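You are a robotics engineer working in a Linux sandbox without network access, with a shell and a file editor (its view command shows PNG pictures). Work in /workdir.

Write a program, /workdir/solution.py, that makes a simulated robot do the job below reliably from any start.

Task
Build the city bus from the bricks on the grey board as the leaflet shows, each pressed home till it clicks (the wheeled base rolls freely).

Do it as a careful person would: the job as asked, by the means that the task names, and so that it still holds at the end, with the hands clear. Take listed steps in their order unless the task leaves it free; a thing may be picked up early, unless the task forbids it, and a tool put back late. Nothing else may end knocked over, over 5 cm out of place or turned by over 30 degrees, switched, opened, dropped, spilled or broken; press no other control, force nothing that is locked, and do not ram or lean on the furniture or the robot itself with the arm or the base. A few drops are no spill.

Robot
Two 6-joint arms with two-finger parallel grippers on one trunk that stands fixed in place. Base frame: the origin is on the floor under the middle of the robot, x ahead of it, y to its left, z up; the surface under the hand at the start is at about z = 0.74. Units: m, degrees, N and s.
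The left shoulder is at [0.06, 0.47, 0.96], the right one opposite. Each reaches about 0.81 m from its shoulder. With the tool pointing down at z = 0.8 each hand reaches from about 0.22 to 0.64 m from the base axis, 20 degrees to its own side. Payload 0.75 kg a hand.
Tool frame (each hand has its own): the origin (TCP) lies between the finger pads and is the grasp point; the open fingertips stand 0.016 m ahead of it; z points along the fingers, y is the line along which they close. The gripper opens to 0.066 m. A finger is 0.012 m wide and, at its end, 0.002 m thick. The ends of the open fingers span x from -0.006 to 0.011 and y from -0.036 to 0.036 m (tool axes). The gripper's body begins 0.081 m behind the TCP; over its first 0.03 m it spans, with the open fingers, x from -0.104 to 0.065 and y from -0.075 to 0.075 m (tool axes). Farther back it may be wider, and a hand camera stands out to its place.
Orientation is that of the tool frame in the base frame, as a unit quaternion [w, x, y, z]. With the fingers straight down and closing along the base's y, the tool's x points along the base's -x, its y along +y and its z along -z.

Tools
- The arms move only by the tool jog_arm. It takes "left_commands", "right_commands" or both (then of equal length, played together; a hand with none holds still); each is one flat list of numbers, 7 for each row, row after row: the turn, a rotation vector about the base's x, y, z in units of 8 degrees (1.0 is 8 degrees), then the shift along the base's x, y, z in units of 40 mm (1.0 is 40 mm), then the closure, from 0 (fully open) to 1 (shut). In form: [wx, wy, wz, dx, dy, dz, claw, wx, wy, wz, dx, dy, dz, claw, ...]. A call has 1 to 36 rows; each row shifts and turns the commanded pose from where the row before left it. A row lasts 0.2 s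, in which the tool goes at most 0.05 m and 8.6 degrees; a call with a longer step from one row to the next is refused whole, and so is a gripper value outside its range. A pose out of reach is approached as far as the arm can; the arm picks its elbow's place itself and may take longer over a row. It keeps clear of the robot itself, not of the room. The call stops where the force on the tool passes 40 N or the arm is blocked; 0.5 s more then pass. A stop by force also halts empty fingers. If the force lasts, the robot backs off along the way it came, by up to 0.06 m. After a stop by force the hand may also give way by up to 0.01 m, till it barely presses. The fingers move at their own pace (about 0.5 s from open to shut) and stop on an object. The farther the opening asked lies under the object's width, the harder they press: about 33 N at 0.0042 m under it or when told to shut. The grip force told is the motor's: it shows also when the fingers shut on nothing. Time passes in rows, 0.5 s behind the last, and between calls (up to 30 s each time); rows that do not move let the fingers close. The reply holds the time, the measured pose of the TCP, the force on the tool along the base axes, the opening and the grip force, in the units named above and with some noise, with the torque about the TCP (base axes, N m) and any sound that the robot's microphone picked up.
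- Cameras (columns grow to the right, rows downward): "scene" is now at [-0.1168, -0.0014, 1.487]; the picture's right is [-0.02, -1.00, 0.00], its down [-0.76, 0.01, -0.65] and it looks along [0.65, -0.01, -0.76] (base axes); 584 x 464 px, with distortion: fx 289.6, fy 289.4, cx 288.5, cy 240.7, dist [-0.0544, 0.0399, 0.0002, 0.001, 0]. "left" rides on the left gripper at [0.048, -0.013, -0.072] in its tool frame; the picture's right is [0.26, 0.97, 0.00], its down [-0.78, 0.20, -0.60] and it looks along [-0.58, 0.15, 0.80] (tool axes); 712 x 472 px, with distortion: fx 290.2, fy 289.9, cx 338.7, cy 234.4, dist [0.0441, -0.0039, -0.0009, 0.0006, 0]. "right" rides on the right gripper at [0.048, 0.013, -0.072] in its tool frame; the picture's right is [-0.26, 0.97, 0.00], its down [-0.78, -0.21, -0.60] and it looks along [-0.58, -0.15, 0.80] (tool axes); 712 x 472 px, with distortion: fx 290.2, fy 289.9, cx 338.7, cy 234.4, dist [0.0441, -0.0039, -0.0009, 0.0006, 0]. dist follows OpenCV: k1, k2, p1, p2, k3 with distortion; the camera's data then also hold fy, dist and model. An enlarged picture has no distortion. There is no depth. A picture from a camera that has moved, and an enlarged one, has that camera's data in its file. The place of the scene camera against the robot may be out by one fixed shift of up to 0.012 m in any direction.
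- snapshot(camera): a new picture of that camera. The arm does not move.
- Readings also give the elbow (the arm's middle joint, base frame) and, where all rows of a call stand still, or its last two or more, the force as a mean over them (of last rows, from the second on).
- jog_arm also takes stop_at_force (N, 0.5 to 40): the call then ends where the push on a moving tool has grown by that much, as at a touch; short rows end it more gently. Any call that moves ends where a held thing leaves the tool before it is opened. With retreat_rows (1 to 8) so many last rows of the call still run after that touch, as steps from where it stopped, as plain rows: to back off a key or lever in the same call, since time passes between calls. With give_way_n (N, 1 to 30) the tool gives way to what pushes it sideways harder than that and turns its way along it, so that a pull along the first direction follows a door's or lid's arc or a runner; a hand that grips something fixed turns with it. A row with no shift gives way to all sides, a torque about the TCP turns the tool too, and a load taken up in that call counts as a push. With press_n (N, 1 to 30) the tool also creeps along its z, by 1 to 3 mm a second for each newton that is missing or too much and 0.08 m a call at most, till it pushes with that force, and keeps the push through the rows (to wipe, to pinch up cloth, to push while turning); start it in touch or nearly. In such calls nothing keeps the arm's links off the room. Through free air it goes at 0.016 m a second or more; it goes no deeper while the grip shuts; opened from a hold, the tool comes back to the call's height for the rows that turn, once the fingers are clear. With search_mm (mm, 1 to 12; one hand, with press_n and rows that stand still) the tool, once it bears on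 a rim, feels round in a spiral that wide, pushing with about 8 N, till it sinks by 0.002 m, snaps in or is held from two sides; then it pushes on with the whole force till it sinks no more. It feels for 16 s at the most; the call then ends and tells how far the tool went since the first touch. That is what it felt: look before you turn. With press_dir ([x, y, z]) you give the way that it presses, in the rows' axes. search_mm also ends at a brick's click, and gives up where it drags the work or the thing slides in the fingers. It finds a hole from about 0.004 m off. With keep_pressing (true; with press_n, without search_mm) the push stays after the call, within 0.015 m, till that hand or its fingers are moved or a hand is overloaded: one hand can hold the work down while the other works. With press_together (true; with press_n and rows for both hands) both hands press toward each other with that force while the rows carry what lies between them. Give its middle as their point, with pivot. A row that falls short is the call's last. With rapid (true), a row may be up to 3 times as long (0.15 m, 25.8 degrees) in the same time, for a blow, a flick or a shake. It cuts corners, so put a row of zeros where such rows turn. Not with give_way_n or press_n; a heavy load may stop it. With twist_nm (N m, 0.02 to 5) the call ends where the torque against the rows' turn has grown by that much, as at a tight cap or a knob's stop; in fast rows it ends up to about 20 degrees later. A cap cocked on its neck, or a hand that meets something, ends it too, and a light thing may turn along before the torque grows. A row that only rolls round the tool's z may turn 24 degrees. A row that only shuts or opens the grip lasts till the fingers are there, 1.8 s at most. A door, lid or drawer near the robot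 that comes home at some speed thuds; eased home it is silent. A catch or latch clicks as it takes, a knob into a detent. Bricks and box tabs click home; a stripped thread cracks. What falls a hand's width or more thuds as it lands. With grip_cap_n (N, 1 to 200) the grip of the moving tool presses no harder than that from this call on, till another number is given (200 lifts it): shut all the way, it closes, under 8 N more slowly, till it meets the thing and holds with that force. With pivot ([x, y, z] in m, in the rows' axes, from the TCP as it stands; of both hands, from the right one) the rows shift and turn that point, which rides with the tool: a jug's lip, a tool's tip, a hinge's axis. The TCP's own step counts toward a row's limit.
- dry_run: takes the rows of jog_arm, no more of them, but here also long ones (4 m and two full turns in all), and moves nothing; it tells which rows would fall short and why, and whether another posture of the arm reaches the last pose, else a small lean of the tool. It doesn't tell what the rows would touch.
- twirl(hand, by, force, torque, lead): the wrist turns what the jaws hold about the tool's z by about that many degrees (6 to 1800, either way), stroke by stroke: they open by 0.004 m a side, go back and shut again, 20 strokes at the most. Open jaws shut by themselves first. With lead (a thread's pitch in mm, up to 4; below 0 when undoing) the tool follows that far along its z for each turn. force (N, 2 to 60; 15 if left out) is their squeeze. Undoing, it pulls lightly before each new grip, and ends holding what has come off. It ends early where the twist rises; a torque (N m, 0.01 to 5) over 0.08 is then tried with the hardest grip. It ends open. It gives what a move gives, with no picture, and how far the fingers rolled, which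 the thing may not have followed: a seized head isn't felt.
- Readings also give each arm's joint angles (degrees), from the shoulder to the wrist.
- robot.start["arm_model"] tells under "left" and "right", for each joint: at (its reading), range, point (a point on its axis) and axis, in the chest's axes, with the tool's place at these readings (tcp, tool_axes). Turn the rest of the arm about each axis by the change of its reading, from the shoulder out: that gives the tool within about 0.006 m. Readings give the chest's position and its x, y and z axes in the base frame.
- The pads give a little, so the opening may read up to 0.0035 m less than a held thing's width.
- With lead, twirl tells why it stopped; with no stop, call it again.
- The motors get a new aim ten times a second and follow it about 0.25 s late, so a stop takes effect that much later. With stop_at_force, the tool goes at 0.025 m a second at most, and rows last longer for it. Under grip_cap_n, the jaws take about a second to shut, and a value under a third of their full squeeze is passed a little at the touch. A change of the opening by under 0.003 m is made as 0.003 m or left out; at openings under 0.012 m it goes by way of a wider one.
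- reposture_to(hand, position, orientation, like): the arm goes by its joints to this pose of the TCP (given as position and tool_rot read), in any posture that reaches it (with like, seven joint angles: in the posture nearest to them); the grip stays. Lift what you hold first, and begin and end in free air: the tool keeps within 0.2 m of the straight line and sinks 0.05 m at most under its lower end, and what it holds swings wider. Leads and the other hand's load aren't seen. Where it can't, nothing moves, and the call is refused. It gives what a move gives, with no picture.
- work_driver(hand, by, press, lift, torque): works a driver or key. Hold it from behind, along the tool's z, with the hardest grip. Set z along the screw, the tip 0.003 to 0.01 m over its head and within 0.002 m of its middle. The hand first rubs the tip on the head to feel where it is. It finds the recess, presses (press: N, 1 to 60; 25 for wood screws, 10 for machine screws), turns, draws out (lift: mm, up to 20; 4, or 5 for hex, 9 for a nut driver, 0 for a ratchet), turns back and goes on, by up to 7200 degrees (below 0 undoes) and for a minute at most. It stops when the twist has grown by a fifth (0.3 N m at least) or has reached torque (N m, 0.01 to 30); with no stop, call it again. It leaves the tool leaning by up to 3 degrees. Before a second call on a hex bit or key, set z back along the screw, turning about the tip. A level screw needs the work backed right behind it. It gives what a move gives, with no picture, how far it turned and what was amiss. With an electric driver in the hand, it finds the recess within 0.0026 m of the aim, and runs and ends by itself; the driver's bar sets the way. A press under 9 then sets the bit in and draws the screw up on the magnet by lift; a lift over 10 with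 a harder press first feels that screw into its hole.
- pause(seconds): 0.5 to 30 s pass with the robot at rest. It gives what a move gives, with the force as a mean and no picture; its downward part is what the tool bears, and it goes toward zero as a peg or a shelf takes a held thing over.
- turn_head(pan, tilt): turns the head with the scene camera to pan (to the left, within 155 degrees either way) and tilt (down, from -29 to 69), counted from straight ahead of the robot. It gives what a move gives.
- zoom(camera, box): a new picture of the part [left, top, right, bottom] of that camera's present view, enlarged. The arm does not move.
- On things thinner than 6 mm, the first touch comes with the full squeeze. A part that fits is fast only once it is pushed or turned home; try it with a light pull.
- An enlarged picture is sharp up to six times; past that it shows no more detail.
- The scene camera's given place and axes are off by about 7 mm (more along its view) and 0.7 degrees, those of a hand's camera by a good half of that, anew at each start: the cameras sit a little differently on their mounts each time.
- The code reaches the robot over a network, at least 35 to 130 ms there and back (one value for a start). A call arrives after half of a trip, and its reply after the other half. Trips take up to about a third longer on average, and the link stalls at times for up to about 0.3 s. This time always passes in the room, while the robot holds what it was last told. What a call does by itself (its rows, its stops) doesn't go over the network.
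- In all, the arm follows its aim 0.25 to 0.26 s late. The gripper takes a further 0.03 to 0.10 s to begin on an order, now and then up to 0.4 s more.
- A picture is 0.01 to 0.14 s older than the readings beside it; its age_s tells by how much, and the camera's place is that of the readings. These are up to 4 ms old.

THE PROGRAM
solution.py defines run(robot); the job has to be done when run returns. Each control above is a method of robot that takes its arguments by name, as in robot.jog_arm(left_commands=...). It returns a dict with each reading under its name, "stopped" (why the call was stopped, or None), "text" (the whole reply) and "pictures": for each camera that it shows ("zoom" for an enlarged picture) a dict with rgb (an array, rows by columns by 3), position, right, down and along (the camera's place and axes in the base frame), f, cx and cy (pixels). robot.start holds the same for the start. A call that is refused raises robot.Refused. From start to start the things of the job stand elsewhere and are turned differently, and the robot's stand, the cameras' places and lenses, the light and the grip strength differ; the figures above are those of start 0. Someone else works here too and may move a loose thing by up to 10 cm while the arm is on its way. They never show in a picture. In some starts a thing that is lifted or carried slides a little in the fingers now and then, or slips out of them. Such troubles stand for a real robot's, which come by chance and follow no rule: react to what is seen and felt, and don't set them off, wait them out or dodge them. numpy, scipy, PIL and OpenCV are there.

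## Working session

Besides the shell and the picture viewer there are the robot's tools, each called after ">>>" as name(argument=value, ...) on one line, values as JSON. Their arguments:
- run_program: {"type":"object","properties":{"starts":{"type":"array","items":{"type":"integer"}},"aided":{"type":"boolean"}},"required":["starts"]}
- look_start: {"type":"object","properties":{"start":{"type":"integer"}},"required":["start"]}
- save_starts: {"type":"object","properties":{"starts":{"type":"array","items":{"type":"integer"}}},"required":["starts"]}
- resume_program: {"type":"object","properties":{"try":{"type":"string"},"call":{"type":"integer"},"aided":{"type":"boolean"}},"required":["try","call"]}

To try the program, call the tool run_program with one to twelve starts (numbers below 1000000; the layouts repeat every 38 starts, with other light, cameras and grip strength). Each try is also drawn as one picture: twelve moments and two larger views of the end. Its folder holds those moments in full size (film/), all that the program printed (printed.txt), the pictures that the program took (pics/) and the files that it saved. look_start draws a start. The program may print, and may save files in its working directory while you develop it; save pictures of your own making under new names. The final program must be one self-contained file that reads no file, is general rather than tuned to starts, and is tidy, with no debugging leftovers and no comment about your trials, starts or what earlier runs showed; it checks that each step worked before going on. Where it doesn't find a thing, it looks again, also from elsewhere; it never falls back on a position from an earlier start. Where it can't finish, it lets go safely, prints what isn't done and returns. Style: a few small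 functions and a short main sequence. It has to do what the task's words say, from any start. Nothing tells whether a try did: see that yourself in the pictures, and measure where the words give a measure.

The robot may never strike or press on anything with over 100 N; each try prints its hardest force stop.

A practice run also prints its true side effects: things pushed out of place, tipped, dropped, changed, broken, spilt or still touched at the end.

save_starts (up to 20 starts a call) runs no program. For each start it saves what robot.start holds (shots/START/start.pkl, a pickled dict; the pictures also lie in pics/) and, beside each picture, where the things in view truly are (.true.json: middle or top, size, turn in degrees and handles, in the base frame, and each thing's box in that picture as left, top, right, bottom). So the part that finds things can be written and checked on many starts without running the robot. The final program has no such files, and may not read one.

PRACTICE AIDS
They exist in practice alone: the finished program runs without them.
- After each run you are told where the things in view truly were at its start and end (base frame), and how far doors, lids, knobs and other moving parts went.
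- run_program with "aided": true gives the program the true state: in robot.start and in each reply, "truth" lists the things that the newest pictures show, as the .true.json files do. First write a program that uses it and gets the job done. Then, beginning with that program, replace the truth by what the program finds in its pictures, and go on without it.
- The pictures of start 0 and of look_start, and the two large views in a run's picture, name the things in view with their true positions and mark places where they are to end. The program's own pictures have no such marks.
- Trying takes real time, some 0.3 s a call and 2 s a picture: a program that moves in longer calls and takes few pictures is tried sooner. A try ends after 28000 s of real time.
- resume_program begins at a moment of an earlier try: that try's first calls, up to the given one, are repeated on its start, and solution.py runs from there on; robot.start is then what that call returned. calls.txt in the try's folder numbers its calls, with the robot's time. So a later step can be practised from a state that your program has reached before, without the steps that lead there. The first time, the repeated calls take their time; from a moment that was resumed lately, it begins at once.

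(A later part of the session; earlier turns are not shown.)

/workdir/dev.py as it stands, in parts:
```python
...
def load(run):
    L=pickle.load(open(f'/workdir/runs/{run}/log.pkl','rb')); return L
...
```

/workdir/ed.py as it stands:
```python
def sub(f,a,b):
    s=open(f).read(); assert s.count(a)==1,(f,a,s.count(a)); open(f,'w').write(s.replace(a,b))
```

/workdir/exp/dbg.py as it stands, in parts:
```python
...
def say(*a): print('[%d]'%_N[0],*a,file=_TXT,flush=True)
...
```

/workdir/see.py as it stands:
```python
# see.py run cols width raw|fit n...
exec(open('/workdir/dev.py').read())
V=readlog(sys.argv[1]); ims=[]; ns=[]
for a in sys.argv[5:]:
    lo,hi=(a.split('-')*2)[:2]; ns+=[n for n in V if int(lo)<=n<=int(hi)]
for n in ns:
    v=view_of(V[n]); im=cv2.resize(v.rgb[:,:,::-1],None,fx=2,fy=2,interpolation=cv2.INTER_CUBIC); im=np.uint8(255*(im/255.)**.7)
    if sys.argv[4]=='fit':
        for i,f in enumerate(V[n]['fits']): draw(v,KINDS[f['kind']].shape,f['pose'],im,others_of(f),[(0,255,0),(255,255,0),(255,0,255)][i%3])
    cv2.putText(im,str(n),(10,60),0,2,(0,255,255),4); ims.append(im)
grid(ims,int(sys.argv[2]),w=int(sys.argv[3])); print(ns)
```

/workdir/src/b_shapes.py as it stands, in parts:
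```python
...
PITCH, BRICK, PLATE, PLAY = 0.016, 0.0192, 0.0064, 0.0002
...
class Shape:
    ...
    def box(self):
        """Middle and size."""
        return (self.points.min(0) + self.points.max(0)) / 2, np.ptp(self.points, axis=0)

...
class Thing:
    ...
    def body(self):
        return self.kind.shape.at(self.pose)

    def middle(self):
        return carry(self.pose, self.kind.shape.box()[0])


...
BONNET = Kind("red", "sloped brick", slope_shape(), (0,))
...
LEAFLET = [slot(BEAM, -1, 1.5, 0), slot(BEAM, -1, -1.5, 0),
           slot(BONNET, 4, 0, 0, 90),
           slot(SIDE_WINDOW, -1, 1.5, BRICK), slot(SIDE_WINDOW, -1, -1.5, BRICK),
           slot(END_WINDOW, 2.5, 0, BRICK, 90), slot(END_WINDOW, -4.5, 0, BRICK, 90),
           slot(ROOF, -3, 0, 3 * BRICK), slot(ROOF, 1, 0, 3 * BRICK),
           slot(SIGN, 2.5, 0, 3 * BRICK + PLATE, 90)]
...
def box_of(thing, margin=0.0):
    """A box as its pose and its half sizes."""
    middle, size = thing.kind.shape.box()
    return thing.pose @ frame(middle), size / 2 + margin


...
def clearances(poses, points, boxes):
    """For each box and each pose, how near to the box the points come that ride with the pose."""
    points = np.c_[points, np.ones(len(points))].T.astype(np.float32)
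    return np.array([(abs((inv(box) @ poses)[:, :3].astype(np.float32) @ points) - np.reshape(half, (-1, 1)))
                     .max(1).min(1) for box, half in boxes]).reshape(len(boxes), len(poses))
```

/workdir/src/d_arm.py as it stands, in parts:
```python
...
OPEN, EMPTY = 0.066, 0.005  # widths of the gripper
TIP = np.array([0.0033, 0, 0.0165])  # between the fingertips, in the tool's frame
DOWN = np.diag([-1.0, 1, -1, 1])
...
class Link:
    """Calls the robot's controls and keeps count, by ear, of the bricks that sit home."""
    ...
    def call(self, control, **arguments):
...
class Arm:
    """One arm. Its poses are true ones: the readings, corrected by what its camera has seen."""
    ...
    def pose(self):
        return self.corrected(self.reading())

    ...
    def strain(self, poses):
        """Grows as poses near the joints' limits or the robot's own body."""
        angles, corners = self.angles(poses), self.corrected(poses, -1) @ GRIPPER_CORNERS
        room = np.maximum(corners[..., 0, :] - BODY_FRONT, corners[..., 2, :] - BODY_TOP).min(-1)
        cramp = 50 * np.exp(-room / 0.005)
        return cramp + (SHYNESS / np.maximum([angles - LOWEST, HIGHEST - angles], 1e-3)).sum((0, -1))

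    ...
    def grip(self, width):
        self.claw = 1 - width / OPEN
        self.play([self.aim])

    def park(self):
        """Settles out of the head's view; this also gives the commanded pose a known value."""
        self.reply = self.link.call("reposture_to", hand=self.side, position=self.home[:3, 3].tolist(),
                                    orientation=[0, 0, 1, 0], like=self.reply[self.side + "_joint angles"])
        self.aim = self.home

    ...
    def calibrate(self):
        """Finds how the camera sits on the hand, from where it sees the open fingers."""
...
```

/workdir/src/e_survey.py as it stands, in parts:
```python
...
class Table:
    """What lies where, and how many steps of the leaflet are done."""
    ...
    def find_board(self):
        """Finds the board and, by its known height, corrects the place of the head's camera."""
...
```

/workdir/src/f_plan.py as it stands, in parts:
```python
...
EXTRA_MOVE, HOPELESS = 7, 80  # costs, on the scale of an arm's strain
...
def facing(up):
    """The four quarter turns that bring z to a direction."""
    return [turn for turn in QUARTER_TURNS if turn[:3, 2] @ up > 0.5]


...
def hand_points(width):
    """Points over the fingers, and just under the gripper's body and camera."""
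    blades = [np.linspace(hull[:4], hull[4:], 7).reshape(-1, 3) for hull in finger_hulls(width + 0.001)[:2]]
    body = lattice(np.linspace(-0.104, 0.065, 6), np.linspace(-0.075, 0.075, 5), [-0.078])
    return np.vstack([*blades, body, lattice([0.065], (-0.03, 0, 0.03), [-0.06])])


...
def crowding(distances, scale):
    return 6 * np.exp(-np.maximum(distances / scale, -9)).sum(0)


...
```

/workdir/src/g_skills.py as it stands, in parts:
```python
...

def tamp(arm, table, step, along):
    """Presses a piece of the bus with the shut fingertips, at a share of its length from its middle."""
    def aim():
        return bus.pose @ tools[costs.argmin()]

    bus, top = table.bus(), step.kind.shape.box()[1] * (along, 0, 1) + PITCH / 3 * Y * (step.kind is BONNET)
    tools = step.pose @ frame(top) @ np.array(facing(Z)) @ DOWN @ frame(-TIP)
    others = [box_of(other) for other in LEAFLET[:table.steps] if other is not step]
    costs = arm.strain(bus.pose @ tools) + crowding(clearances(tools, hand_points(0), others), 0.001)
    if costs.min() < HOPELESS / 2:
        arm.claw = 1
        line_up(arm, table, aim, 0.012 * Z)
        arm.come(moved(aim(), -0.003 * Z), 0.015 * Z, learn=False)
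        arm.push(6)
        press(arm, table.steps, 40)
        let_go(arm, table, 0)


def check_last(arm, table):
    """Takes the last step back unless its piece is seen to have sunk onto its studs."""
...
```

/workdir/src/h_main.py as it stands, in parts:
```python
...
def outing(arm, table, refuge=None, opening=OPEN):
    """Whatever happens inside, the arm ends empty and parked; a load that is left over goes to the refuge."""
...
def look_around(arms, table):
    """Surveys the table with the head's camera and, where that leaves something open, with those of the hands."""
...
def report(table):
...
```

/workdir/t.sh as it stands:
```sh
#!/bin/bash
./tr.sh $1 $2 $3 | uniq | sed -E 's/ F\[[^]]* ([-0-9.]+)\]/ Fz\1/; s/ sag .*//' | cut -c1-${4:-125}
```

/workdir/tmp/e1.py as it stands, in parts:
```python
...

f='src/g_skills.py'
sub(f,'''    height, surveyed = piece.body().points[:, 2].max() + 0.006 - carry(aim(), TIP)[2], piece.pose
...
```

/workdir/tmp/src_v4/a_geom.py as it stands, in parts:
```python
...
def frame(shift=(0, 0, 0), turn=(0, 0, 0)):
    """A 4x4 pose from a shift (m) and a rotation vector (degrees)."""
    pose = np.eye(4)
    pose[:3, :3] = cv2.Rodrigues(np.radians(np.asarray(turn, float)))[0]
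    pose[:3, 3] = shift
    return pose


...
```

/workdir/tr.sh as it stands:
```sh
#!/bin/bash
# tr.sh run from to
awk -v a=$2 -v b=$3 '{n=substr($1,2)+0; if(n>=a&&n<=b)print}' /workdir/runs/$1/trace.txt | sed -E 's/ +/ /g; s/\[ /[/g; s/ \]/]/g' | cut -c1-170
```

View /workdir/tmp/a.png

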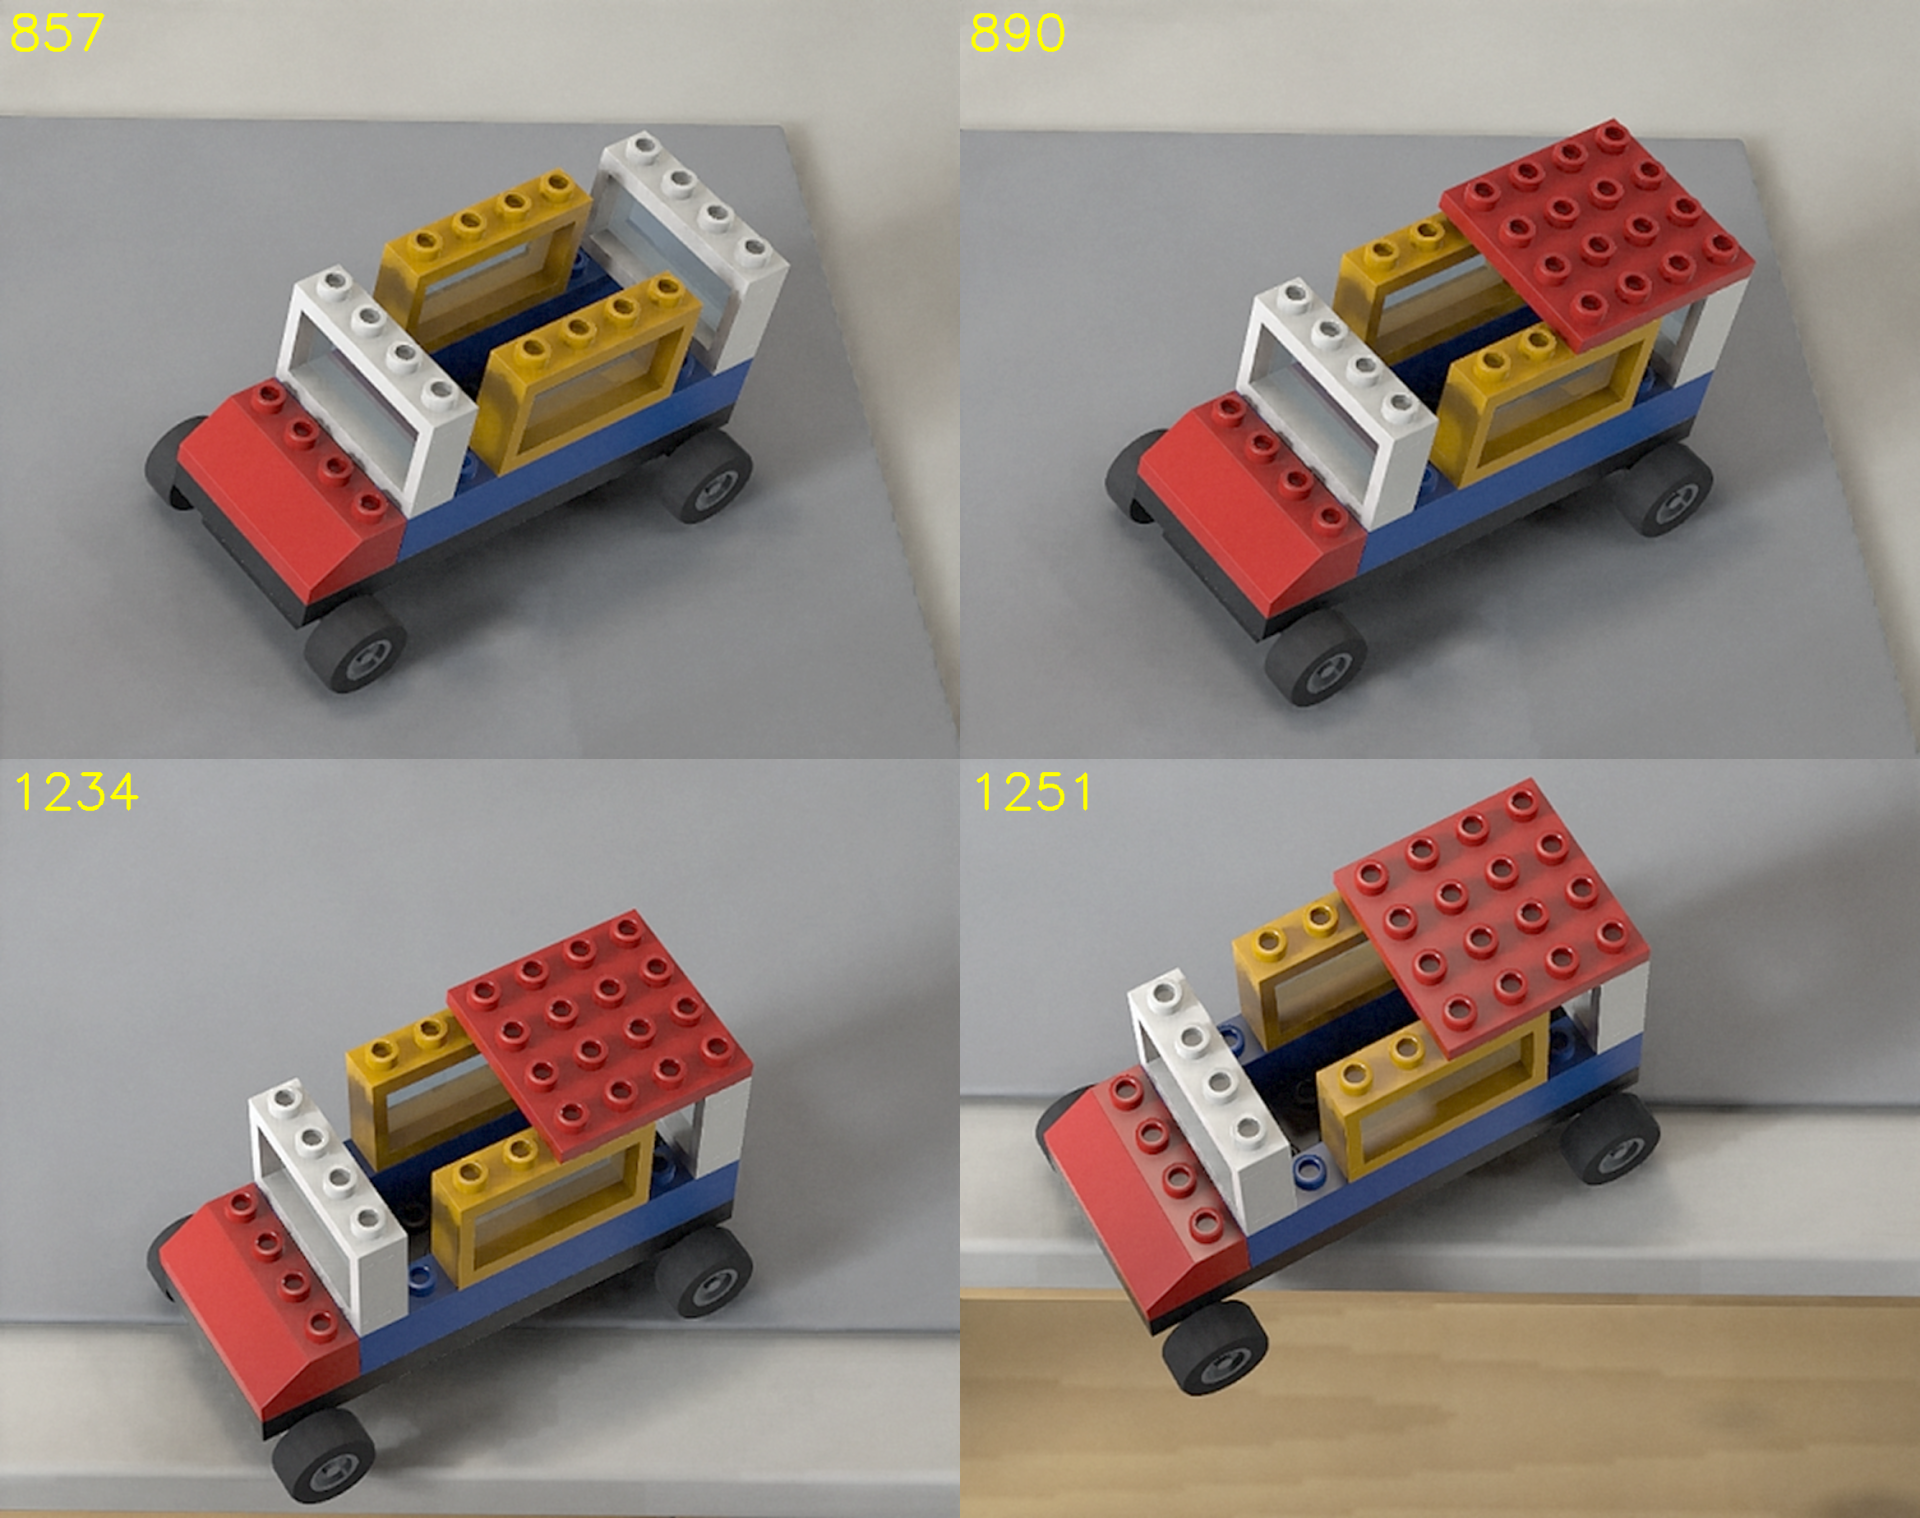

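```bash
cd /workdir && cat > tmp/truth.py <<'E'
import pickle,sys,numpy as np
run=sys.argv[1]; want=[int(a) for a in sys.argv[2:]]
f=open(f'runs/{run}/log.pkl','rb')
while 1:
    try: k,n,d=pickle.load(f)
    except EOFError: break
    if k=='view' and n in want:
        print(n)
        t=d['truth']
        for x in (t if isinstance(t,list) else t.values()): print('  ',str(x)[:230])
E
python tmp/truth.py 024_start20 857 890; ./t.sh 024_start20 946 1003 130 | grep -v 'push\|fit' | head -60
```

```text
857
   {'name': 'black wheeled base', 'centre': [0.52, -0.211, 0.764], 'size': [0.16, 0.09, 0.036], 'yaw': 120.0, 'tilt': 0, 'foot_top_z': [0.746, 0.782]}
   {'name': 'blue one-by-eight brick', 'centre': [0.507, -0.237, 0.79], 'size': [0.128, 0.016, 0.023], 'yaw': -60.0, 'tilt': 0, 'foot_top_z': [0.778, 0.801]}
   {'name': 'blue one-by-eight brick', 'centre': [0.549, -0.213, 0.79], 'size': [0.128, 0.016, 0.023], 'yaw': 120.0, 'tilt': 0, 'foot_top_z': [0.778, 0.802]}
   {'name': 'red two-by-four sloped brick', 'centre': [0.487, -0.156, 0.79], 'size': [0.032, 0.064, 0.023], 'yaw': 120.0, 'tilt': 0, 'foot_top_z': [0.778, 0.802]}
   {'name': 'yellow one-by-four window frame', 'centre': [0.507, -0.238, 0.819], 'size': [0.064, 0.016, 0.043], 'yaw': 121.0, 'tilt': 0, 'foot_top_z': [0.797, 0.84]}
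   {'name': 'yellow one-by-four window frame', 'centre': [0.549, -0.213, 0.819], 'size': [0.064, 0.016, 0.043], 'yaw': -60.0, 'tilt': 0, 'foot_top_z': [0.797, 0.84]}
   {'name': 'white one-by-four window frame', 'centre': [0.499, -0.177, 0.819], 'size': [0.064, 0.016, 0.043], 'yaw': -150.0, 'tilt': 0, 'foot_top_z': [0.797, 0.84]}
   {'name': 'white one-by-four window frame', 'centre': [0.556, -0.274, 0.819], 'size': [0.064, 0.016, 0.043], 'yaw': -150.0, 'tilt': 0, 'foot_top_z': [0.797, 0.84]}
   {'name': 'red four-by-four building plate', 'centre': [0.524, 0.332, 0.751], 'size': [0.064, 0.064, 0.011], 'yaw': 51.0, 'tilt': 0, 'foot_top_z': [0.746, 0.757]}
   {'name': 'red four-by-four building plate', 'centre': [0.443, -0.414, 0.745], 'size': [0.064, 0.064, 0.011], 'yaw': -1.0, 'tilt': 0, 'foot_top_z': [0.74, 0.751]}
   {'name': 'yellow one-by-two brick', 'centre': [0.398, 0.426, 0.755], 'size': [0.032, 0.016, 0.023], 'yaw': 100.0, 'tilt': 12, 'foot_top_z': [0.74, 0.769]}
   {'name': 'toy wheel', 'centre': [0.518, -0.288, 0.76], 'moves': 'turns', 'axis': [-0.86, -0.51, 0.0], 'pivot': [0.518, -0.288, 0.76], 'now': -27.6, 'shut_open': [0.0, 360.0]}
   {'name': 'toy wheel', 'centre': [0.452, -0.176, 0.76], 'moves': 'turns', 'axis': [-0.86, -0.51, 0.0], 'pivot': [0.452, -0.176, 0.76], 'now': -10.7, 'shut_open': [0.0, 360.0]}
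   {'name': 'toy wheel', 'centre': [0.587, -0.247, 0.76], 'moves': 'turns', 'axis': [-0.86, -0.51, 0.0], 'pivot': [0.587, -0.247, 0.76], 'now': -9.0, 'shut_open': [0.0, 360.0]}
   {'name': 'toy wheel', 'centre': [0.521, -0.135, 0.76], 'moves': 'turns', 'axis': [-0.86, -0.51, 0.0], 'pivot': [0.521, -0.135, 0.76], 'now': -23.4, 'shut_open': [0.0, 360.0]}
890
   {'name': 'black wheeled base', 'centre': [0.52, -0.212, 0.764], 'size': [0.16, 0.09, 0.036], 'yaw': 120.0, 'tilt': 0, 'foot_top_z': [0.746, 0.782]}
   {'name': 'blue one-by-eight brick', 'centre': [0.507, -0.238, 0.79], 'size': [0.128, 0.016, 0.023], 'yaw': -60.0, 'tilt': 0, 'foot_top_z': [0.778, 0.801]}
   {'name': 'blue one-by-eight brick', 'centre': [0.549, -0.213, 0.79], 'size': [0.128, 0.016, 0.023], 'yaw': 120.0, 'tilt': 0, 'foot_top_z': [0.778, 0.801]}
   {'name': 'red two-by-four sloped brick', 'centre': [0.487, -0.156, 0.79], 'size': [0.032, 0.064, 0.023], 'yaw': 120.0, 'tilt': 0, 'foot_top_z': [0.778, 0.802]}
   {'name': 'yellow one-by-four window frame', 'centre': [0.507, -0.238, 0.819], 'size': [0.064, 0.016, 0.043], 'yaw': 120.0, 'tilt': 0, 'foot_top_z': [0.797, 0.84]}
   {'name': 'yellow one-by-four window frame', 'centre': [0.549, -0.213, 0.819], 'size': [0.064, 0.016, 0.043], 'yaw': -60.0, 'tilt': 2, 'foot_top_z': [0.797, 0.84]}
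   {'name': 'white one-by-four window frame', 'centre': [0.5, -0.177, 0.819], 'size': [0.064, 0.016, 0.043], 'yaw': -150.0, 'tilt': 0, 'foot_top_z': [0.797, 0.84]}
   {'name': 'white one-by-four window frame', 'centre': [0.556, -0.274, 0.819], 'size': [0.064, 0.016, 0.043], 'yaw': -150.0, 'tilt': 0, 'foot_top_z': [0.797, 0.84]}
   {'name': 'red four-by-four building plate', 'centre': [0.524, 0.332, 0.751], 'size': [0.064, 0.064, 0.011], 'yaw': 51.0, 'tilt': 0, 'foot_top_z': [0.746, 0.757]}
   {'name': 'red four-by-four building plate', 'centre': [0.544, -0.253, 0.843], 'size': [0.064, 0.064, 0.011], 'yaw': 120.0, 'tilt': 4, 'foot_top_z': [0.836, 0.851]}
   {'name': 'yellow one-by-two brick', 'centre': [0.398, 0.426, 0.755], 'size': [0.032, 0.016, 0.023], 'yaw': 100.0, 'tilt': 12, 'foot_top_z': [0.74, 0.769]}
   {'name': 'toy wheel', 'centre': [0.518, -0.288, 0.76], 'moves': 'turns', 'axis': [-0.86, -0.51, 0.0], 'pivot': [0.518, -0.288, 0.76], 'now': -24.4, 'shut_open': [0.0, 360.0]}
   {'name': 'toy wheel', 'centre': [0.452, -0.176, 0.76], 'moves': 'turns', 'axis': [-0.86, -0.51, 0.0], 'pivot': [0.452, -0.176, 0.76], 'now': -7.5, 'shut_open': [0.0, 360.0]}
   {'name': 'toy wheel', 'centre': [0.587, -0.247, 0.76], 'moves': 'turns', 'axis': [-0.86, -0.51, 0.0], 'pivot': [0.587, -0.247, 0.76], 'now': -11.4, 'shut_open': [0.0, 360.0]}
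   {'name': 'toy wheel', 'centre': [0.521, -0.135, 0.76], 'moves': 'turns', 'axis': [-0.86, -0.51, 0.0], 'pivot': [0.521, -0.135, 0.76], 'now': -26.0, 'shut_open': [0.0, 360.0]}
[946] !! jog_arm stopped in row 2 (right hand): the force on the tool passed its limit at 40 N (the readings are from after the st
[946] SETBACK the right arm was stopped: stopped in row 2 (right hand): the force on the tool passed its limit at 40 N (the readin
[946] let_go
[948] grip 0 Fz2.9 w0.0 0.0
[949] go [-0.4 -0.2 -0.3] [0.3 -0.4 0.1] Fz-5.7 w0.0
[949] check_last
[950] tamp
[952] GO [0.4 -2.8 0.8] [-0.2 0.7 0.] Fz-1.6 w0.0
[953] anchor [6.2 -11.7 2.4] [-0.4 0.1 0.6] q [22. -41. 50. 2. 79. -95.]
[954] go [0.7 -0.3 -2.9] [0.5 0.6 -0.1] Fz3.9 w0.0
[956] go [-0.3 -2.1 2.9] [0. -0.1 0.] Fz4.3 w0.0
[958] go [-0.4 -0. 0.4] [-0.2 -0. 0.1] Fz4.7 w0.0
[960] GO [-0.4 -0.4 1.] [-0.2 -0.1 0.1] Fz4.7 w0.0
[961] press
[969] let_go
[971] grip 0 Fz1.9 w0.2 0.4
[972] go [-1.6 -0.1 0.6] [0.1 0.4 0.] Fz-6.6 w0.0
[972] tamp
[973] GO [0.8 -0.9 1.] [0.1 -0.2 -0.1] Fz4.7 w0.0
[974] anchor [1.1 -8.5 -0.9] [-0.3 0.4 0.1] q [23. -39. 56. 2. 71. -95.]
[975] SETBACK the right arm falls short of its aim
[975] let_go
[977] grip 16 Fz-0.5 w16.0 0.0
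[978] go [1. 0. 0.] [0. 0.3 0.2] Fz-6.5 w16.0
[978] withdraw
[979] GO [-0.9 0.9 4.9] [0.2 -2.2 0.] Fz1.1 w16.0
[986] survey missing [] clicks 6 steps 8
[986] tamp
[987] GO [-0.5 -0.2 -0.5] [0.2 -0.7 -0.1] Fz-2.9 w0.0
[988] anchor [7.8 -6.9 0.7] [-0.6 0.6 2.3] q [46. -35. 39. 1. 85. 105.]
[989] go [0.4 -1.3 2.3] [0.1 -0.6 -0.2] Fz4.6 w0.0
[991] go [-0.7 -0.4 -1.2] [-0.2 -0.1 0.1] Fz4.2 w0.0
[993] go [1. 0.2 1.3] [-0.1 -0. -0.] Fz4.7 w0.0
[995] GO [-0.8 -0.1 -0.9] [0.1 0. -0.1] Fz4.7 w0.0
[996] press
[1002] !! jog_arm stopped in row 2 (right hand): the force on the tool passed its limit at 40 N (the readings are from after the s
[1002] SETBACK the right arm was stopped: stopped in row 2 (right hand): the force on the tool passed its limit at 40 N (the readi
[1002] let_go
[1003] !! jog_arm None pop
```

```bash
cd /workdir && grep -c pop runs/*/trace.txt | grep -v ':0'; grep -h -A0 '!!.*pop' runs/0{13,14,15,16,18,19,20,22,23,24}*/trace.txt | cut -c1-60 | wc -l; sed -n '974,978p' runs/024_start20/calls.txt | cut -c1-400; ./t.sh 024_start20 1040 1235 120 | grep -v 'push\|press\|grip\|let_go' | head -110
```

```text
runs/013_start8/trace.txt:1
runs/014_start6/trace.txt:4
runs/016_start2/trace.txt:1
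runs/019_start13/trace.txt:1
runs/023_start21/trace.txt:1
runs/024_start20/trace.txt:4
23
974 1998.4 s zoom
975 2002.8 s jog_arm
976 2003.8 s jog_arm
977 2005.0 s jog_arm
978 2006.7 s jog_arm
[1042] go [-1.2 -1. 0.6] [-0.2 -0.1 0.1] Fz-7.6 w0.0
[1042] check_last
[1043] fit black 0.75/260 [-0.7 -0.3 -0.3][0.1 0.2 0.]
[1043] fit red 0.76/253 [0. -0. -0.][-0.1 -0.1 -0.]
[1043] misfit 0.3 [-0.1 0.1 0.4] [-0.9 -0. -0.2]
[1043] tamp
[1044] GO [-0.4 -0.4 1.5] [-0.1 -0.2 -0.] Fz-6.9 w0.0
[1045] fit black 0.66/191 [0.3 4.2 0.9][3.1 -0. 0.3]
[1045] anchor [4.6 -12.4 -0.1] [-0.6 -1.4 1.3] q [33. -46. 59. 1. 71. -85.]
[1046] go [0.5 -0.3 -2.5] [-0.2 0.1 -0.2] Fz3.4 w0.0
[1047] fit black 0.58/210 [0.8 9.4 -4.3][2.9 -0.3 -0.5]
[1048] go [0.6 -0.1 -0.9] [-0.2 -0.1 0.2] Fz3.4 w0.0
[1049] fit black 0.60/235 [-0.2 -0.1 0.5][0. 0.1 0.1]
[1050] GO [1.6 0.2 2.9] [-0. -0.2 0.1] Fz3.9 w0.0
[1062] go [0.4 0. 0.3] [-0. 0.1 -0.2] Fz-6.8 w0.0
[1062] tamp
[1063] GO [1.6 0.2 3.2] [-0.3 -0.4 0.] Fz4.4 w0.0
[1064] fit black 0.65/208 [-14.8 -6.7 2.9][-2.7 0.8 0.2]
[1064] anchor [-3.3 -1.4 -3.] [-0.1 -0.4 1.2] q [33. -40. 56. 2. 71. -85.]
[1065] !! jog_arm None pop, click
[1065] SETBACK the right arm falls short of its aim
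[1068] go [-0. -1.1 0.5] [-0.3 0.3 0.1] Fz-5.4 w18.1
[1068] withdraw
[1069] GO [0.1 1. 5.3] [-0.4 -1.3 0.2] Fz0.8 w18.1
[1075] fit black 0.26/-309 [51.8 15.3 -3.4][0. -4. 2.3]
[1075] fit black 0.71/776 [46.2 -3.1 -5.8][0.2 0.1 -0.]
[1075] fit black 0.24/-261 [-11. -15.2 -17.8][-3.9 1.2 -0.2]
[1075] survey missing [] clicks 6 steps 8
[1075] tamp
[1077] GO [-1.2 0.9 -2.2] [0.2 0.1 0.2] Fz-4.3 w0.0
[1078] fit black 0.74/234 [13.8 4.7 -1.1][-0.5 -1.3 -2.]
[1078] anchor [9. -7.4 0.7] [-0.4 0.3 2.] q [53. -27. 24. 0. 93. 112.]
[1079] go [0.7 0.7 -1.4] [0.1 0.2 0.] Fz4. w0.0
[1080] fit black 0.59/186 [-0.3 -8.6 4.3][-4.6 -1.2 -0.7]
[1081] go [-1.5 -0. -1.7] [0.1 0.2 0.] Fz3.6 w0.0
[1082] fit black 0.59/202 [0.4 1.4 0.6][1. -0.3 -0.3]
[1083] go [-0.2 0.1 1.5] [-0.1 -0.3 0.3] Fz4.6 w0.0
[1084] fit black 0.60/211 [0.2 -0.1 -0.2][-0. -0.1 0.]
[1085] GO [1.1 0.7 0.8] [-0. -0.1 0.1] Fz4.4 w0.0
[1094] !! jog_arm stopped in row 2 (right hand): the force on the tool passed its limit at 42 N (the readings are from a
[1094] SETBACK the right arm was stopped: stopped in row 2 (right hand): the force on the tool passed its limit at 42 N 
[1097] go [0.8 -0.6 -0.4] [0. 0. -0.] Fz-6.8 w0.0
[1097] tamp
[1099] GO [0. -0.9 2.4] [0.3 0.4 -0.2] Fz-4.8 w0.0
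[1100] fit black 0.67/191 [1.1 3. 0.2][2.1 0.6 0.8]
[1100] anchor [8. -10.6 0.2] [-0.4 -0.5 1.3] q [41. -42. 51. 1. 77. -76.]
[1101] go [1.2 -0.4 -0.5] [-0.3 0.4 -0.2] Fz3.9 w0.0
[1102] fit black 0.68/173 [-1.7 3.1 -0.7][1.4 0.4 -0.3]
[1103] go [0.6 -1.2 1.4] [0.3 0.1 -0.1] Fz4.5 w0.0
[1104] fit black 0.69/174 [0.1 -0.1 -0.4][-0. -0. -0.1]
[1105] go [0.5 0.1 0.] [0. -0.2 -0.] Fz4.5 w0.0
[1106] fit black 0.69/171 [-0.1 0.1 0.4][0. 0. 0.]
[1107] GO [1.5 0.7 3.2] [0. -0.2 0.3] Fz8.2 w0.0
[1115] go [0.3 0. -1.2] [-0. 0.1 0.1] Fz-7.5 w0.0
[1115] tamp
[1116] GO [0.8 -0.6 -0.6] [0.1 0.4 -0.] Fz-6.1 w0.0
[1117] fit black 0.66/190 [-0.2 -0.9 0.3][-0.2 0. 0.6]
[1117] anchor [7. -11. -0.1] [-0.4 -0.5 0.7] q [41. -39. 47. 1. 81. -77.]
[1118] go [1.2 -0. 0.5] [0.2 -0.1 -0.2] Fz4. w0.0
[1119] fit black 0.75/240 [-0.1 -4.3 -0.3][-3.6 -0.3 -0.6]
[1120] go [0.3 -1.4 -0.5] [0.1 0.1 0.1] Fz3.6 w0.0
[1121] fit black 0.75/238 [-1.6 0.5 0.1][0.4 0.7 -0.2]
[1122] GO [1. -0.1 2.8] [-0.3 -0.6 0.] Fz4.3 w0.0
[1130] !! jog_arm stopped in row 2 (right hand): the force on the tool passed its limit at 40 N (the readings are from a
[1130] SETBACK the right arm was stopped: stopped in row 2 (right hand): the force on the tool passed its limit at 40 N 
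[1133] go [-0.2 0.1 1.] [0.1 -0.2 -0.1] Fz-6.7 w0.0
[1133] check_last
[1134] fit black 0.76/264 [-1.9 -1. 0.5][-0.4 -0.6 0.1]
[1134] fit red 0.76/256 [0. -0. 0.][-0.1 -0.2 -0.]
[1134] misfit 0.8 [0.3 0.3 0.9] [-0.9 0. 0.5]
[1134] tamp
[1136] GO [1.3 -0.1 1.2] [-0.1 -0.1 -0.] Fz-2.8 w0.0
[1137] fit black 0.73/188 [1.1 11.9 -4.2][5. 0.3 0.5]
[1137] anchor [9. -12.5 5.2] [-0.9 -2.4 0.1] q [54. -33. 36. -1. 82. 116.]
[1138] go [1.4 0.5 1.9] [-0.5 -0.3 0.3] Fz4. w0.0
[1139] fit black 0.77/263 [-2. 6.5 1.1][2.9 -0.1 -0.2]
[1140] go [0.7 1.2 -2.6] [0.1 -0.2 0.] Fz3.6 w0.0
[1141] fit black 0.79/274 [0.3 -0.1 0.2][-0. -0.3 -0.1]
[1142] go [0.5 -0.2 0.2] [-0. -0.1 0.1] Fz2.9 w0.0
[1143] fit black 0.78/272 [0.1 -0.4 -0.4][-0. -0.1 0.1]
[1144] GO [-0.5 1. -1.3] [-0. 0.1 0.] Fz8.8 w0.0
[1152] !! jog_arm stopped in row 2 (right hand): the force on the tool passed its limit at 40 N (the readings are from a
[1152] SETBACK the right arm was stopped: stopped in row 2 (right hand): the force on the tool passed its limit at 40 N 
[1155] go [-0.2 -0.1 -1.] [-0.1 -0.2 -0.3] Fz-6.8 w0.0
[1155] tamp
[1157] GO [0.4 0.8 4.2] [0. -0.1 -0.2] Fz3.9 w0.0
[1158] fit black 0.68/182 [-5. -6.8 4.8][-1.4 1. 0.]
[1158] anchor [4.1 -11.3 -0.1] [-0.3 -2. 0.2] q [41. -37. 52. 2. 74. -77.]
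[1159] SETBACK the right hand came down on something
[1162] go [1.2 0.1 8.1] [-0.1 -0.4 0.2] Fz-4.7 w16.0
[1162] withdraw
[1163] GO [-1.5 -0.2 3.] [0.2 -1.1 -0.2] Fz1.1 w16.0
[1169] fit black 0.21/-398 [-2.1 -5.1 -4.1][-2.2 0.5 0.7]
[1169] fit black 0.42/98 [64.6 -2.2 -6.6][-0.3 -1.4 3.1]
[1169] fit black 0.70/684 [64.7 -6.5 -11.2][-0.1 -2.6 1.9]
[1169] survey missing [] clicks 6 steps 8
[1169] tamp
[1171] GO [-26.1 -0.4 -8.4] [-0.2 0.2 0.1] Fz-0.5 w0.0
[1172] fit black 0.66/263 [16.1 3. -0.4][-0.2 -1.9 -1.8]
[1172] anchor [8.5 -9.7 0.1] [-0.6 0.4 1.8] q [60. -17. 6. -0. 101. 120.]
[1173] go [-0.6 0.8 0.8] [0.1 0.2 0.1] Fz-0.2 w0.0
[1174] fit black 0.59/199 [0.4 -3.6 3.][-3. -2. -1.2]
[1175] go [1.3 0.8 -1.] [0. -0. 0.] Fz5.4 w0.0
[1176] fit black 0.60/203 [0.4 -1.1 1.1][-0.4 -0.1 -0.]
[1177] go [-1.6 -0.6 -1.6] [-0. 0.2 0.1] Fz3.9 w0.0
[1178] fit black 0.61/207 [-1.3 0. -0.3][-0.1 0.6 0.1]
[1179] go [0.3 0.3 1.1] [0.2 -0.1 -0.] Fz4.2 w0.0
[1180] fit black 0.61/215 [0.4 -0.1 0.2][0.1 -0.1 0.]
[1181] GO [-0.6 0.4 -0.7] [0. 0.1 -0.2] Fz5.4 w0.0
[1187] !! jog_arm stopped in row 2 (right hand): the force on the tool passed its limit at 40 N (the readings are from agrep: runs/022*/trace.txt: No such file or directory
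```

```bash
cd /workdir && python see.py 024_start20 3 640 fit 953 974 1045 1064 1134 1158; grep '!!' runs/024_start20/trace.txt | sed -E 's/stopped in.*\. /STOP /' | awk '{print $1,$(NF-2),$(NF-1),$NF}' | tail -22
```

```text
[953, 974, 1045, 1064, 1134, 1158]
[463] jog_arm None click
[519] jog_arm None click
[718] jog_arm None click
[779] jog_arm None click
[873] jog_arm None pop
[908] measured one None
[925] measured one None
[946] measured one None
[1002] measured one click
[1003] jog_arm None pop
[1021] measured one None
[1039] measured one None
[1065] None pop, click
[1094] measured one None
[1130] measured one None
[1152] measured one None
[1187] measured one None
[1204] measured one None
[1220] measured one None
[1243] measured one click
[1258] measured one None
[1287] thud, thud, thud
```

View /workdir/tmp/a.png

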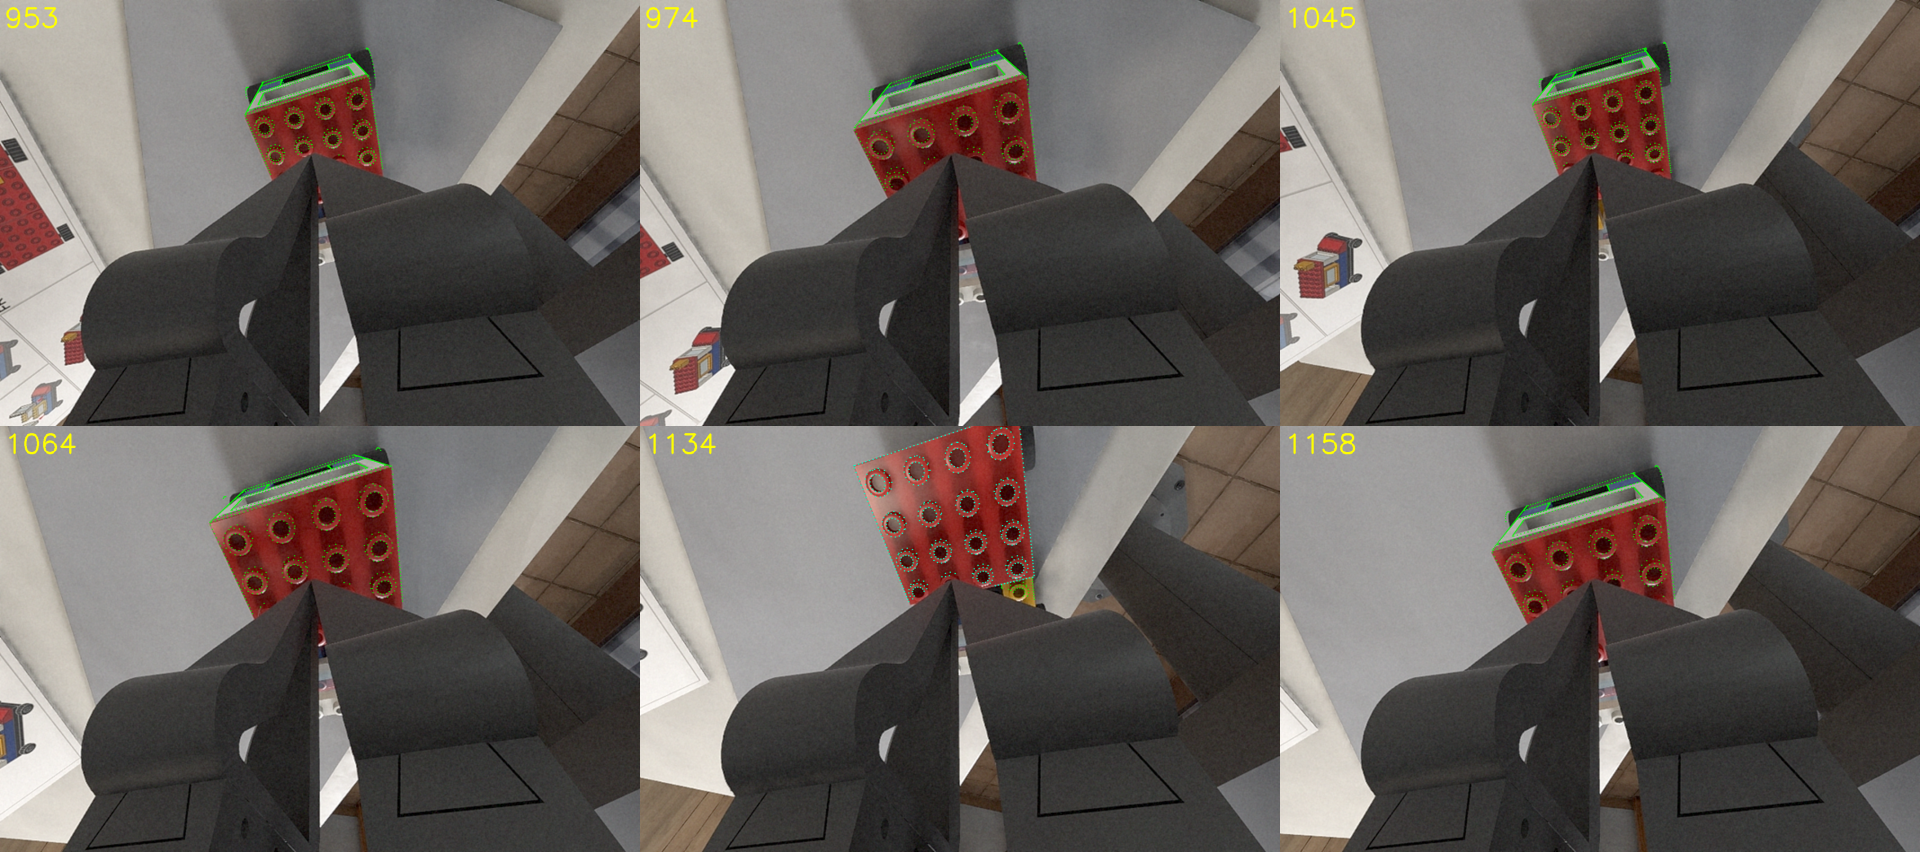

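```bash
cd /workdir; ls exp; for r in 013_start8 014_start6 016_start2 019_start13 023_start21; do echo == $r; grep -B7 -A9 '!!.*pop' runs/$r/trace.txt | grep -v '  fit ' | sed -E 's/  +/ /g; s/ w[0-9.]+$//' | cut -c1-90 | head -34; done
```

```text
base.py
dbg.py
drop.py
drop2.py
dry.py
e1.py
e2.py
e3.py
e4.py
e5.py
e6.py
e7.py
e8.py
e9.py
flip.py
lim.py
lim2.py
== 013_start8
[437] GO [-0.6 0.4 3.4] [-0.1 0. 0.3] F[-2. -0.9 9.9]
[438] push 6 [ 0. 0. -0.1] F[0.6 0. 8.1]
[439] misfit [0.6 4.4] [ 0.3 -0.4 4.4][-0.8 -0.1 0.4] hold [0.1 1.2 1.4][ 0.6 0.7 -90.6]
[439] press
[440] push 12 [-0.1 -0.1 -0.3] F[ 2.5 -0.3 16.6]
[441] !! jog_arm None pop
[441] push 17 [ 0.6 -0.1 -1.6] F[10.2 0.5 19.1]
[442] push 22 [ 0. -0.1 -1. ] F[ 5.6 0. 23.3]
[443] !! jog_arm None click, click
[443] push 26 [ 0. -0.3 -2.3] F[ 9. 1. 25.7]
[444] let_go
[445] push 0 [-0. -0.4 0.2] F[-4.4 -0.6 1.1]
[446] grip 66 F[ 5. -0.4 1.8] w66.0 0.1
== 014_start6
[306] misfit [0.8 5.3] [-0.1 0.7 5.3][-1. -0.3 0. ] hold [-0.1 -0.7 24.2][-2.1 -0.2 0.1]
[306] press
[307] push 12 [ 0.1 0.1 -0.1] F[ 8.5 0.3 17.9]
[308] push 17 [-0. 0.4 -0.3] F[ 0.8 0.3 20.1]
[309] push 22 [-0.5 0.2 -0.3] F[ 6.1 -0.5 26.1]
[310] push 26 [-1.1 0.7 -0.7] F[-0.4 -0.6 27.3]
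[311] push 30 [ -3.8 -0.7 -11.1] F[ 1.6 -0.1 22.9]
[312] !! jog_arm None pop
[312] push 33 [ 1. -1.2 -0.5] F[ 4.3 0. 31.1]
[313] misfit [0.6 0.5] [ 0. -0.4 0.5][ 3. 0.1 -0.4] hold [-0.7 -2.4 16.2][-7.9 0.3 0.1]
[313] let_go
[314] !! jog_arm None click
[314] push 0 [ 0.1 -0.6 0.3] F[-6.4 0.3 -3.1]
[315] !! jog_arm None click
[315] grip 30 F[-3.1 0.5 -1.3] w29.8 0.0
--
[334] GO [0.2 0.5 0.3] [0.2 0.3 0.4] F[-17.6 -0.8 2. ]
[335] go [-0.2 -0.1 -0.9] [0.1 0.2 0. ] F[2.5 0. 3.4]
[337] GO [-1. 1.2 -1.7] [ 0.2 -0.3 0.2] F[3.8 2. 5.4]
[338] GO [-0. 0.7 2.7] [ 0.1 -0.3 -0. ] F[-16. -0.9 3.4]
[339] GO [3.6 0.7 6.2] [ 0. -0.9 -0.2] F[-12. 0.2 7.2]
[339] let_go
[340] !! jog_arm None pop
[340] push 0 [ 0.1 -0.1 0.1] F[ 5.1 -0.6 -1.4]
[341] grip 30 F[ 5. 0.4 -0.5] w29.2 0.0
[342] go [ 0.1 -0.9 -1.9] [-0. 0.3 -0.1] F[ 1.9 0.5 -7.1]
[342] withdraw
[343] GO [-5.7 1. 2.5] [ 0.1 -0.4 -0.1] F[-0.2 -0.3 -6.2]
[350] survey missing []
[350] MOVE step 4 right the yellow window cost 9 at [420.5 -18.8 746. ][-0. -0. 90.5] to N
--
[369] GO [0.9 1.3 4.2] [ 0.2 -0.2 0.2] F[-7.6 -0.3 7.7]
[370] push 6 [ 0.1 0.2 -0.1] F[ 3.2 -0.6 10.8]
[371] misfit [0.7 5.1] [-0.1 0.7 5.1][ 0.1 0.2 -0.1] hold [-0.9 0.4 24.4][2.4 0. 0.1]
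== 016_start2
[673] misfit 0.2 [0.1 0.1 2. ] [ 0.1 -0.2 -0. ] hold [-1. 0. 6.2][-0.4 0.5 -0.1]
[673] press
[674] !! jog_arm None click
[674] push 12 [-1. -0.9 -1.9] F[ 2.2 -0.7 13. ]
[674] let_go
[675] push 0 [0.4 0.4 0. ] F[16.1 0.3 1.7]
[676] !! jog_arm None pop
[676] grip 30 F[10.5 0.7 -0.9] w29.4 0.0
[677] go [-1.4 1.2 0.6] [0.2 0.2 0.1] F[ 2.4 -0.1 -6.8]
[678] withdraw
[679] GO [-1. 1.6 5.5] [ 0.1 -1. -0.2] F[10.3 0.1 0.8]
[685] survey missing [] clicks 9 steps 10
[685] tamp
[686] GO [-1. -0.4 -0.7] [-0.2 0.2 -0.2] F[-13.4 -0.6 -2.3]
== 019_start13
[241] GO [-1.2 -0.8 -3.2] [-0.1 0.5 -0.2] F[-12.5 -0.3 1.4]
[242] anchor [ 4.9 -0.1 0.5] [1. 0.8 0.4] q [ 25. -46. 73. -1. 65. 115.] sag [ 0. -0.9 -0.
[243] !! jog_arm None click
[243] SETBACK the right hand came down on something
[243] put
[244] !! jog_arm None pop
[244] GO [ 9.7 -7.9 15.8] [-0.5 -2.5 -0.2] F[-4.6 -3.9 33.2]
[245] !! jog_arm stopped in row 4 (right hand): the force on the tool passed its limit at 
[245] SETBACK the right arm was stopped: stopped in row 4 (right hand): the force on the t
[245] let_go
[246] push 0 [-0.4 0.3 0.3] F[-3.6 -0.2 -6.1]
[247] grip 66 F[ 3.1 0.3 -4.5] w65.9 0.0
[248] go [1.5 1.1 5.5] [ 0.1 -0.5 -0.3] F[ 0.6 -0.7 -7.6]
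[248] withdraw
[249] GO [-1.9 2.1 0.9] [ 0.2 -0.1 -0.3] F[ 1.2 0.6 -6.3]
== 023_start21
[202] anchor [-13.4 14. 3.3] [ 0.6 0.3 -3.2] q [-44. -61. 99. 21. 61. 56.] sag [ 0. -1.2 -
[203] go [ 2.1 -1.8 1.1] [-0.3 -0.2 -0.3] F[ 3.4 -0.2 3.8]
[205] go [0.5 0.2 1. ] [-0.3 0.2 0. ] F[ 2.4 -0.8 5.1]
[207] GO [-0.3 0.8 0.3] [ 0. -0.3 0.1] F[4.2 0.2 5.3]
[209] !! jog_arm None pop
[209] grip 0 F[ 1.1 -0.9 4.4] w14.6 21.5
[209] anchor [-14.1 11.8 2.3] [ 1.1 1.2 -3.6] q [-41. -48. 99. 24. 48. 50.] sag [-0. -1.2 
[210] go [2.1 0.3 3.4] [ 0.2 -0.5 -0.1] F[ 0.5 -0.9 -7.9]
[211] put
[213] GO [-3.1 -0.1 -4.4] [0.1 0.3 0.4] F[2.5 0. 3. ]
[214] go [-3.4 0.5 -4.8] [0.2 0.7 0.6] F[-16.8 -2.7 3.4]
[216] GO [ 0.8 0.6 -0.7] [ 0.1 -0.1 -0. ] F[-18.4 -2. 4.5]
```

```bash
cd /workdir && cp -r src tmp/src_v5 && python - <<'E'
from ed import sub
sub('src/g_skills.py','''def tamp(arm, table, step, along):
    """Presses a piece of the bus with the shut fingertips, at a share of its length from its middle."""
    def aim():
        return bus.pose @ tools[costs.argmin()]

    bus, top = table.bus(), step.kind.shape.box()[1] * (along, 0, 1) + PITCH / 3 * Y * (step.kind is BONNET)
    tools = step.pose @ frame(top) @ np.array(facing(Z)) @ DOWN @ frame(-TIP)
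    others = [box_of(other) for other in LEAFLET[:table.steps] if other is not step]
    costs = arm.strain(bus.pose @ tools) + crowding(clearances(tools, hand_points(0), others), 0.001)
    if costs.min() < HOPELESS / 2:
''','''def tamp(arm, table, spot):
    """Presses with the shut fingertips on the piece of the bus that lies uppermost at a spot."""
    def aim():
        return bus.pose @ tools[costs.argmin()]

    bus, built = table.bus(), LEAFLET[:table.steps]
    *_, top = (step for step in built if clearances(frame(spot)[None], [0 * Z], [box_of(step, Z)]) < 0)
    tools = frame((*spot[:2], top.body().points[:, 2].max())) @ np.array(facing(Z)) @ DOWN @ frame(-TIP)
    others = [box_of(step) for step in built if step.pose[2, 3] > top.pose[2, 3]]
    costs = arm.strain(bus.pose @ tools) + crowding(clearances(tools, hand_points(0), others), 0.001)
    if costs.min() < HOPELESS / 2:
''')
E
sed -n '880,892p' runs/024_start20/calls.txt
cat > exp/res.py <<'E'

# resume harness: RES=(start, clicks, steps); then(arms, table) runs afterwards
def _run(robot):
    link=Link(robot); now=robot.start; link.start=pickle.load(open('/workdir/shots/%d/start.pkl'%RES[0],'rb'))
    arms,table=[Arm(link,s) for s in('right','left')],Table(link); link.clicks,table.steps=RES[1:]
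    now=link.call('pause',seconds=.5)
    for arm in arms:
        arm.reply=now; arm.park(); arm.grip(OPEN); arm.calibrate()
    table.find_board()
    try: then(arms,table)
    except Setback as s: print(s)
    report(table)
then=build
E
cat > exp/r1.py <<'E'
RES=(20,6,8)
def then(arms,table):
    look_around(arms,table); arm=arms[0]
    with outing(arm,table):
        for spot in [(-.032,-.024,0),(-.032,.024,0),(0,-.024,0),(-.048,0,0),(-.032,-.024,0),(-.06,0,0)]:
            if arm.link.clicks<table.steps:
                say('SPOT',spot); tamp(arm,table,np.array(spot)); check_last(arm,table)
                say('TR',[(t['name'][:6],t['tilt'],t['foot_top_z']) for t in _TR[0] if t.get('tilt')])
E
./mk.sh exp/dbg.py exp/res.py exp/r1.py
```

```text
880 1829.7 s jog_arm
881 1830.7 s jog_arm
882 1832.4 s jog_arm
883 1832.6 s zoom
884 1842.2 s jog_arm
885 1843.1 s reposture_to
886 1843.2 s zoom
887 1843.4 s zoom
888 1843.6 s zoom
889 1843.7 s zoom
890 1844.0 s zoom
891 1859.3 s jog_arm
892 1859.5 s zoom
1619 solution.py
```

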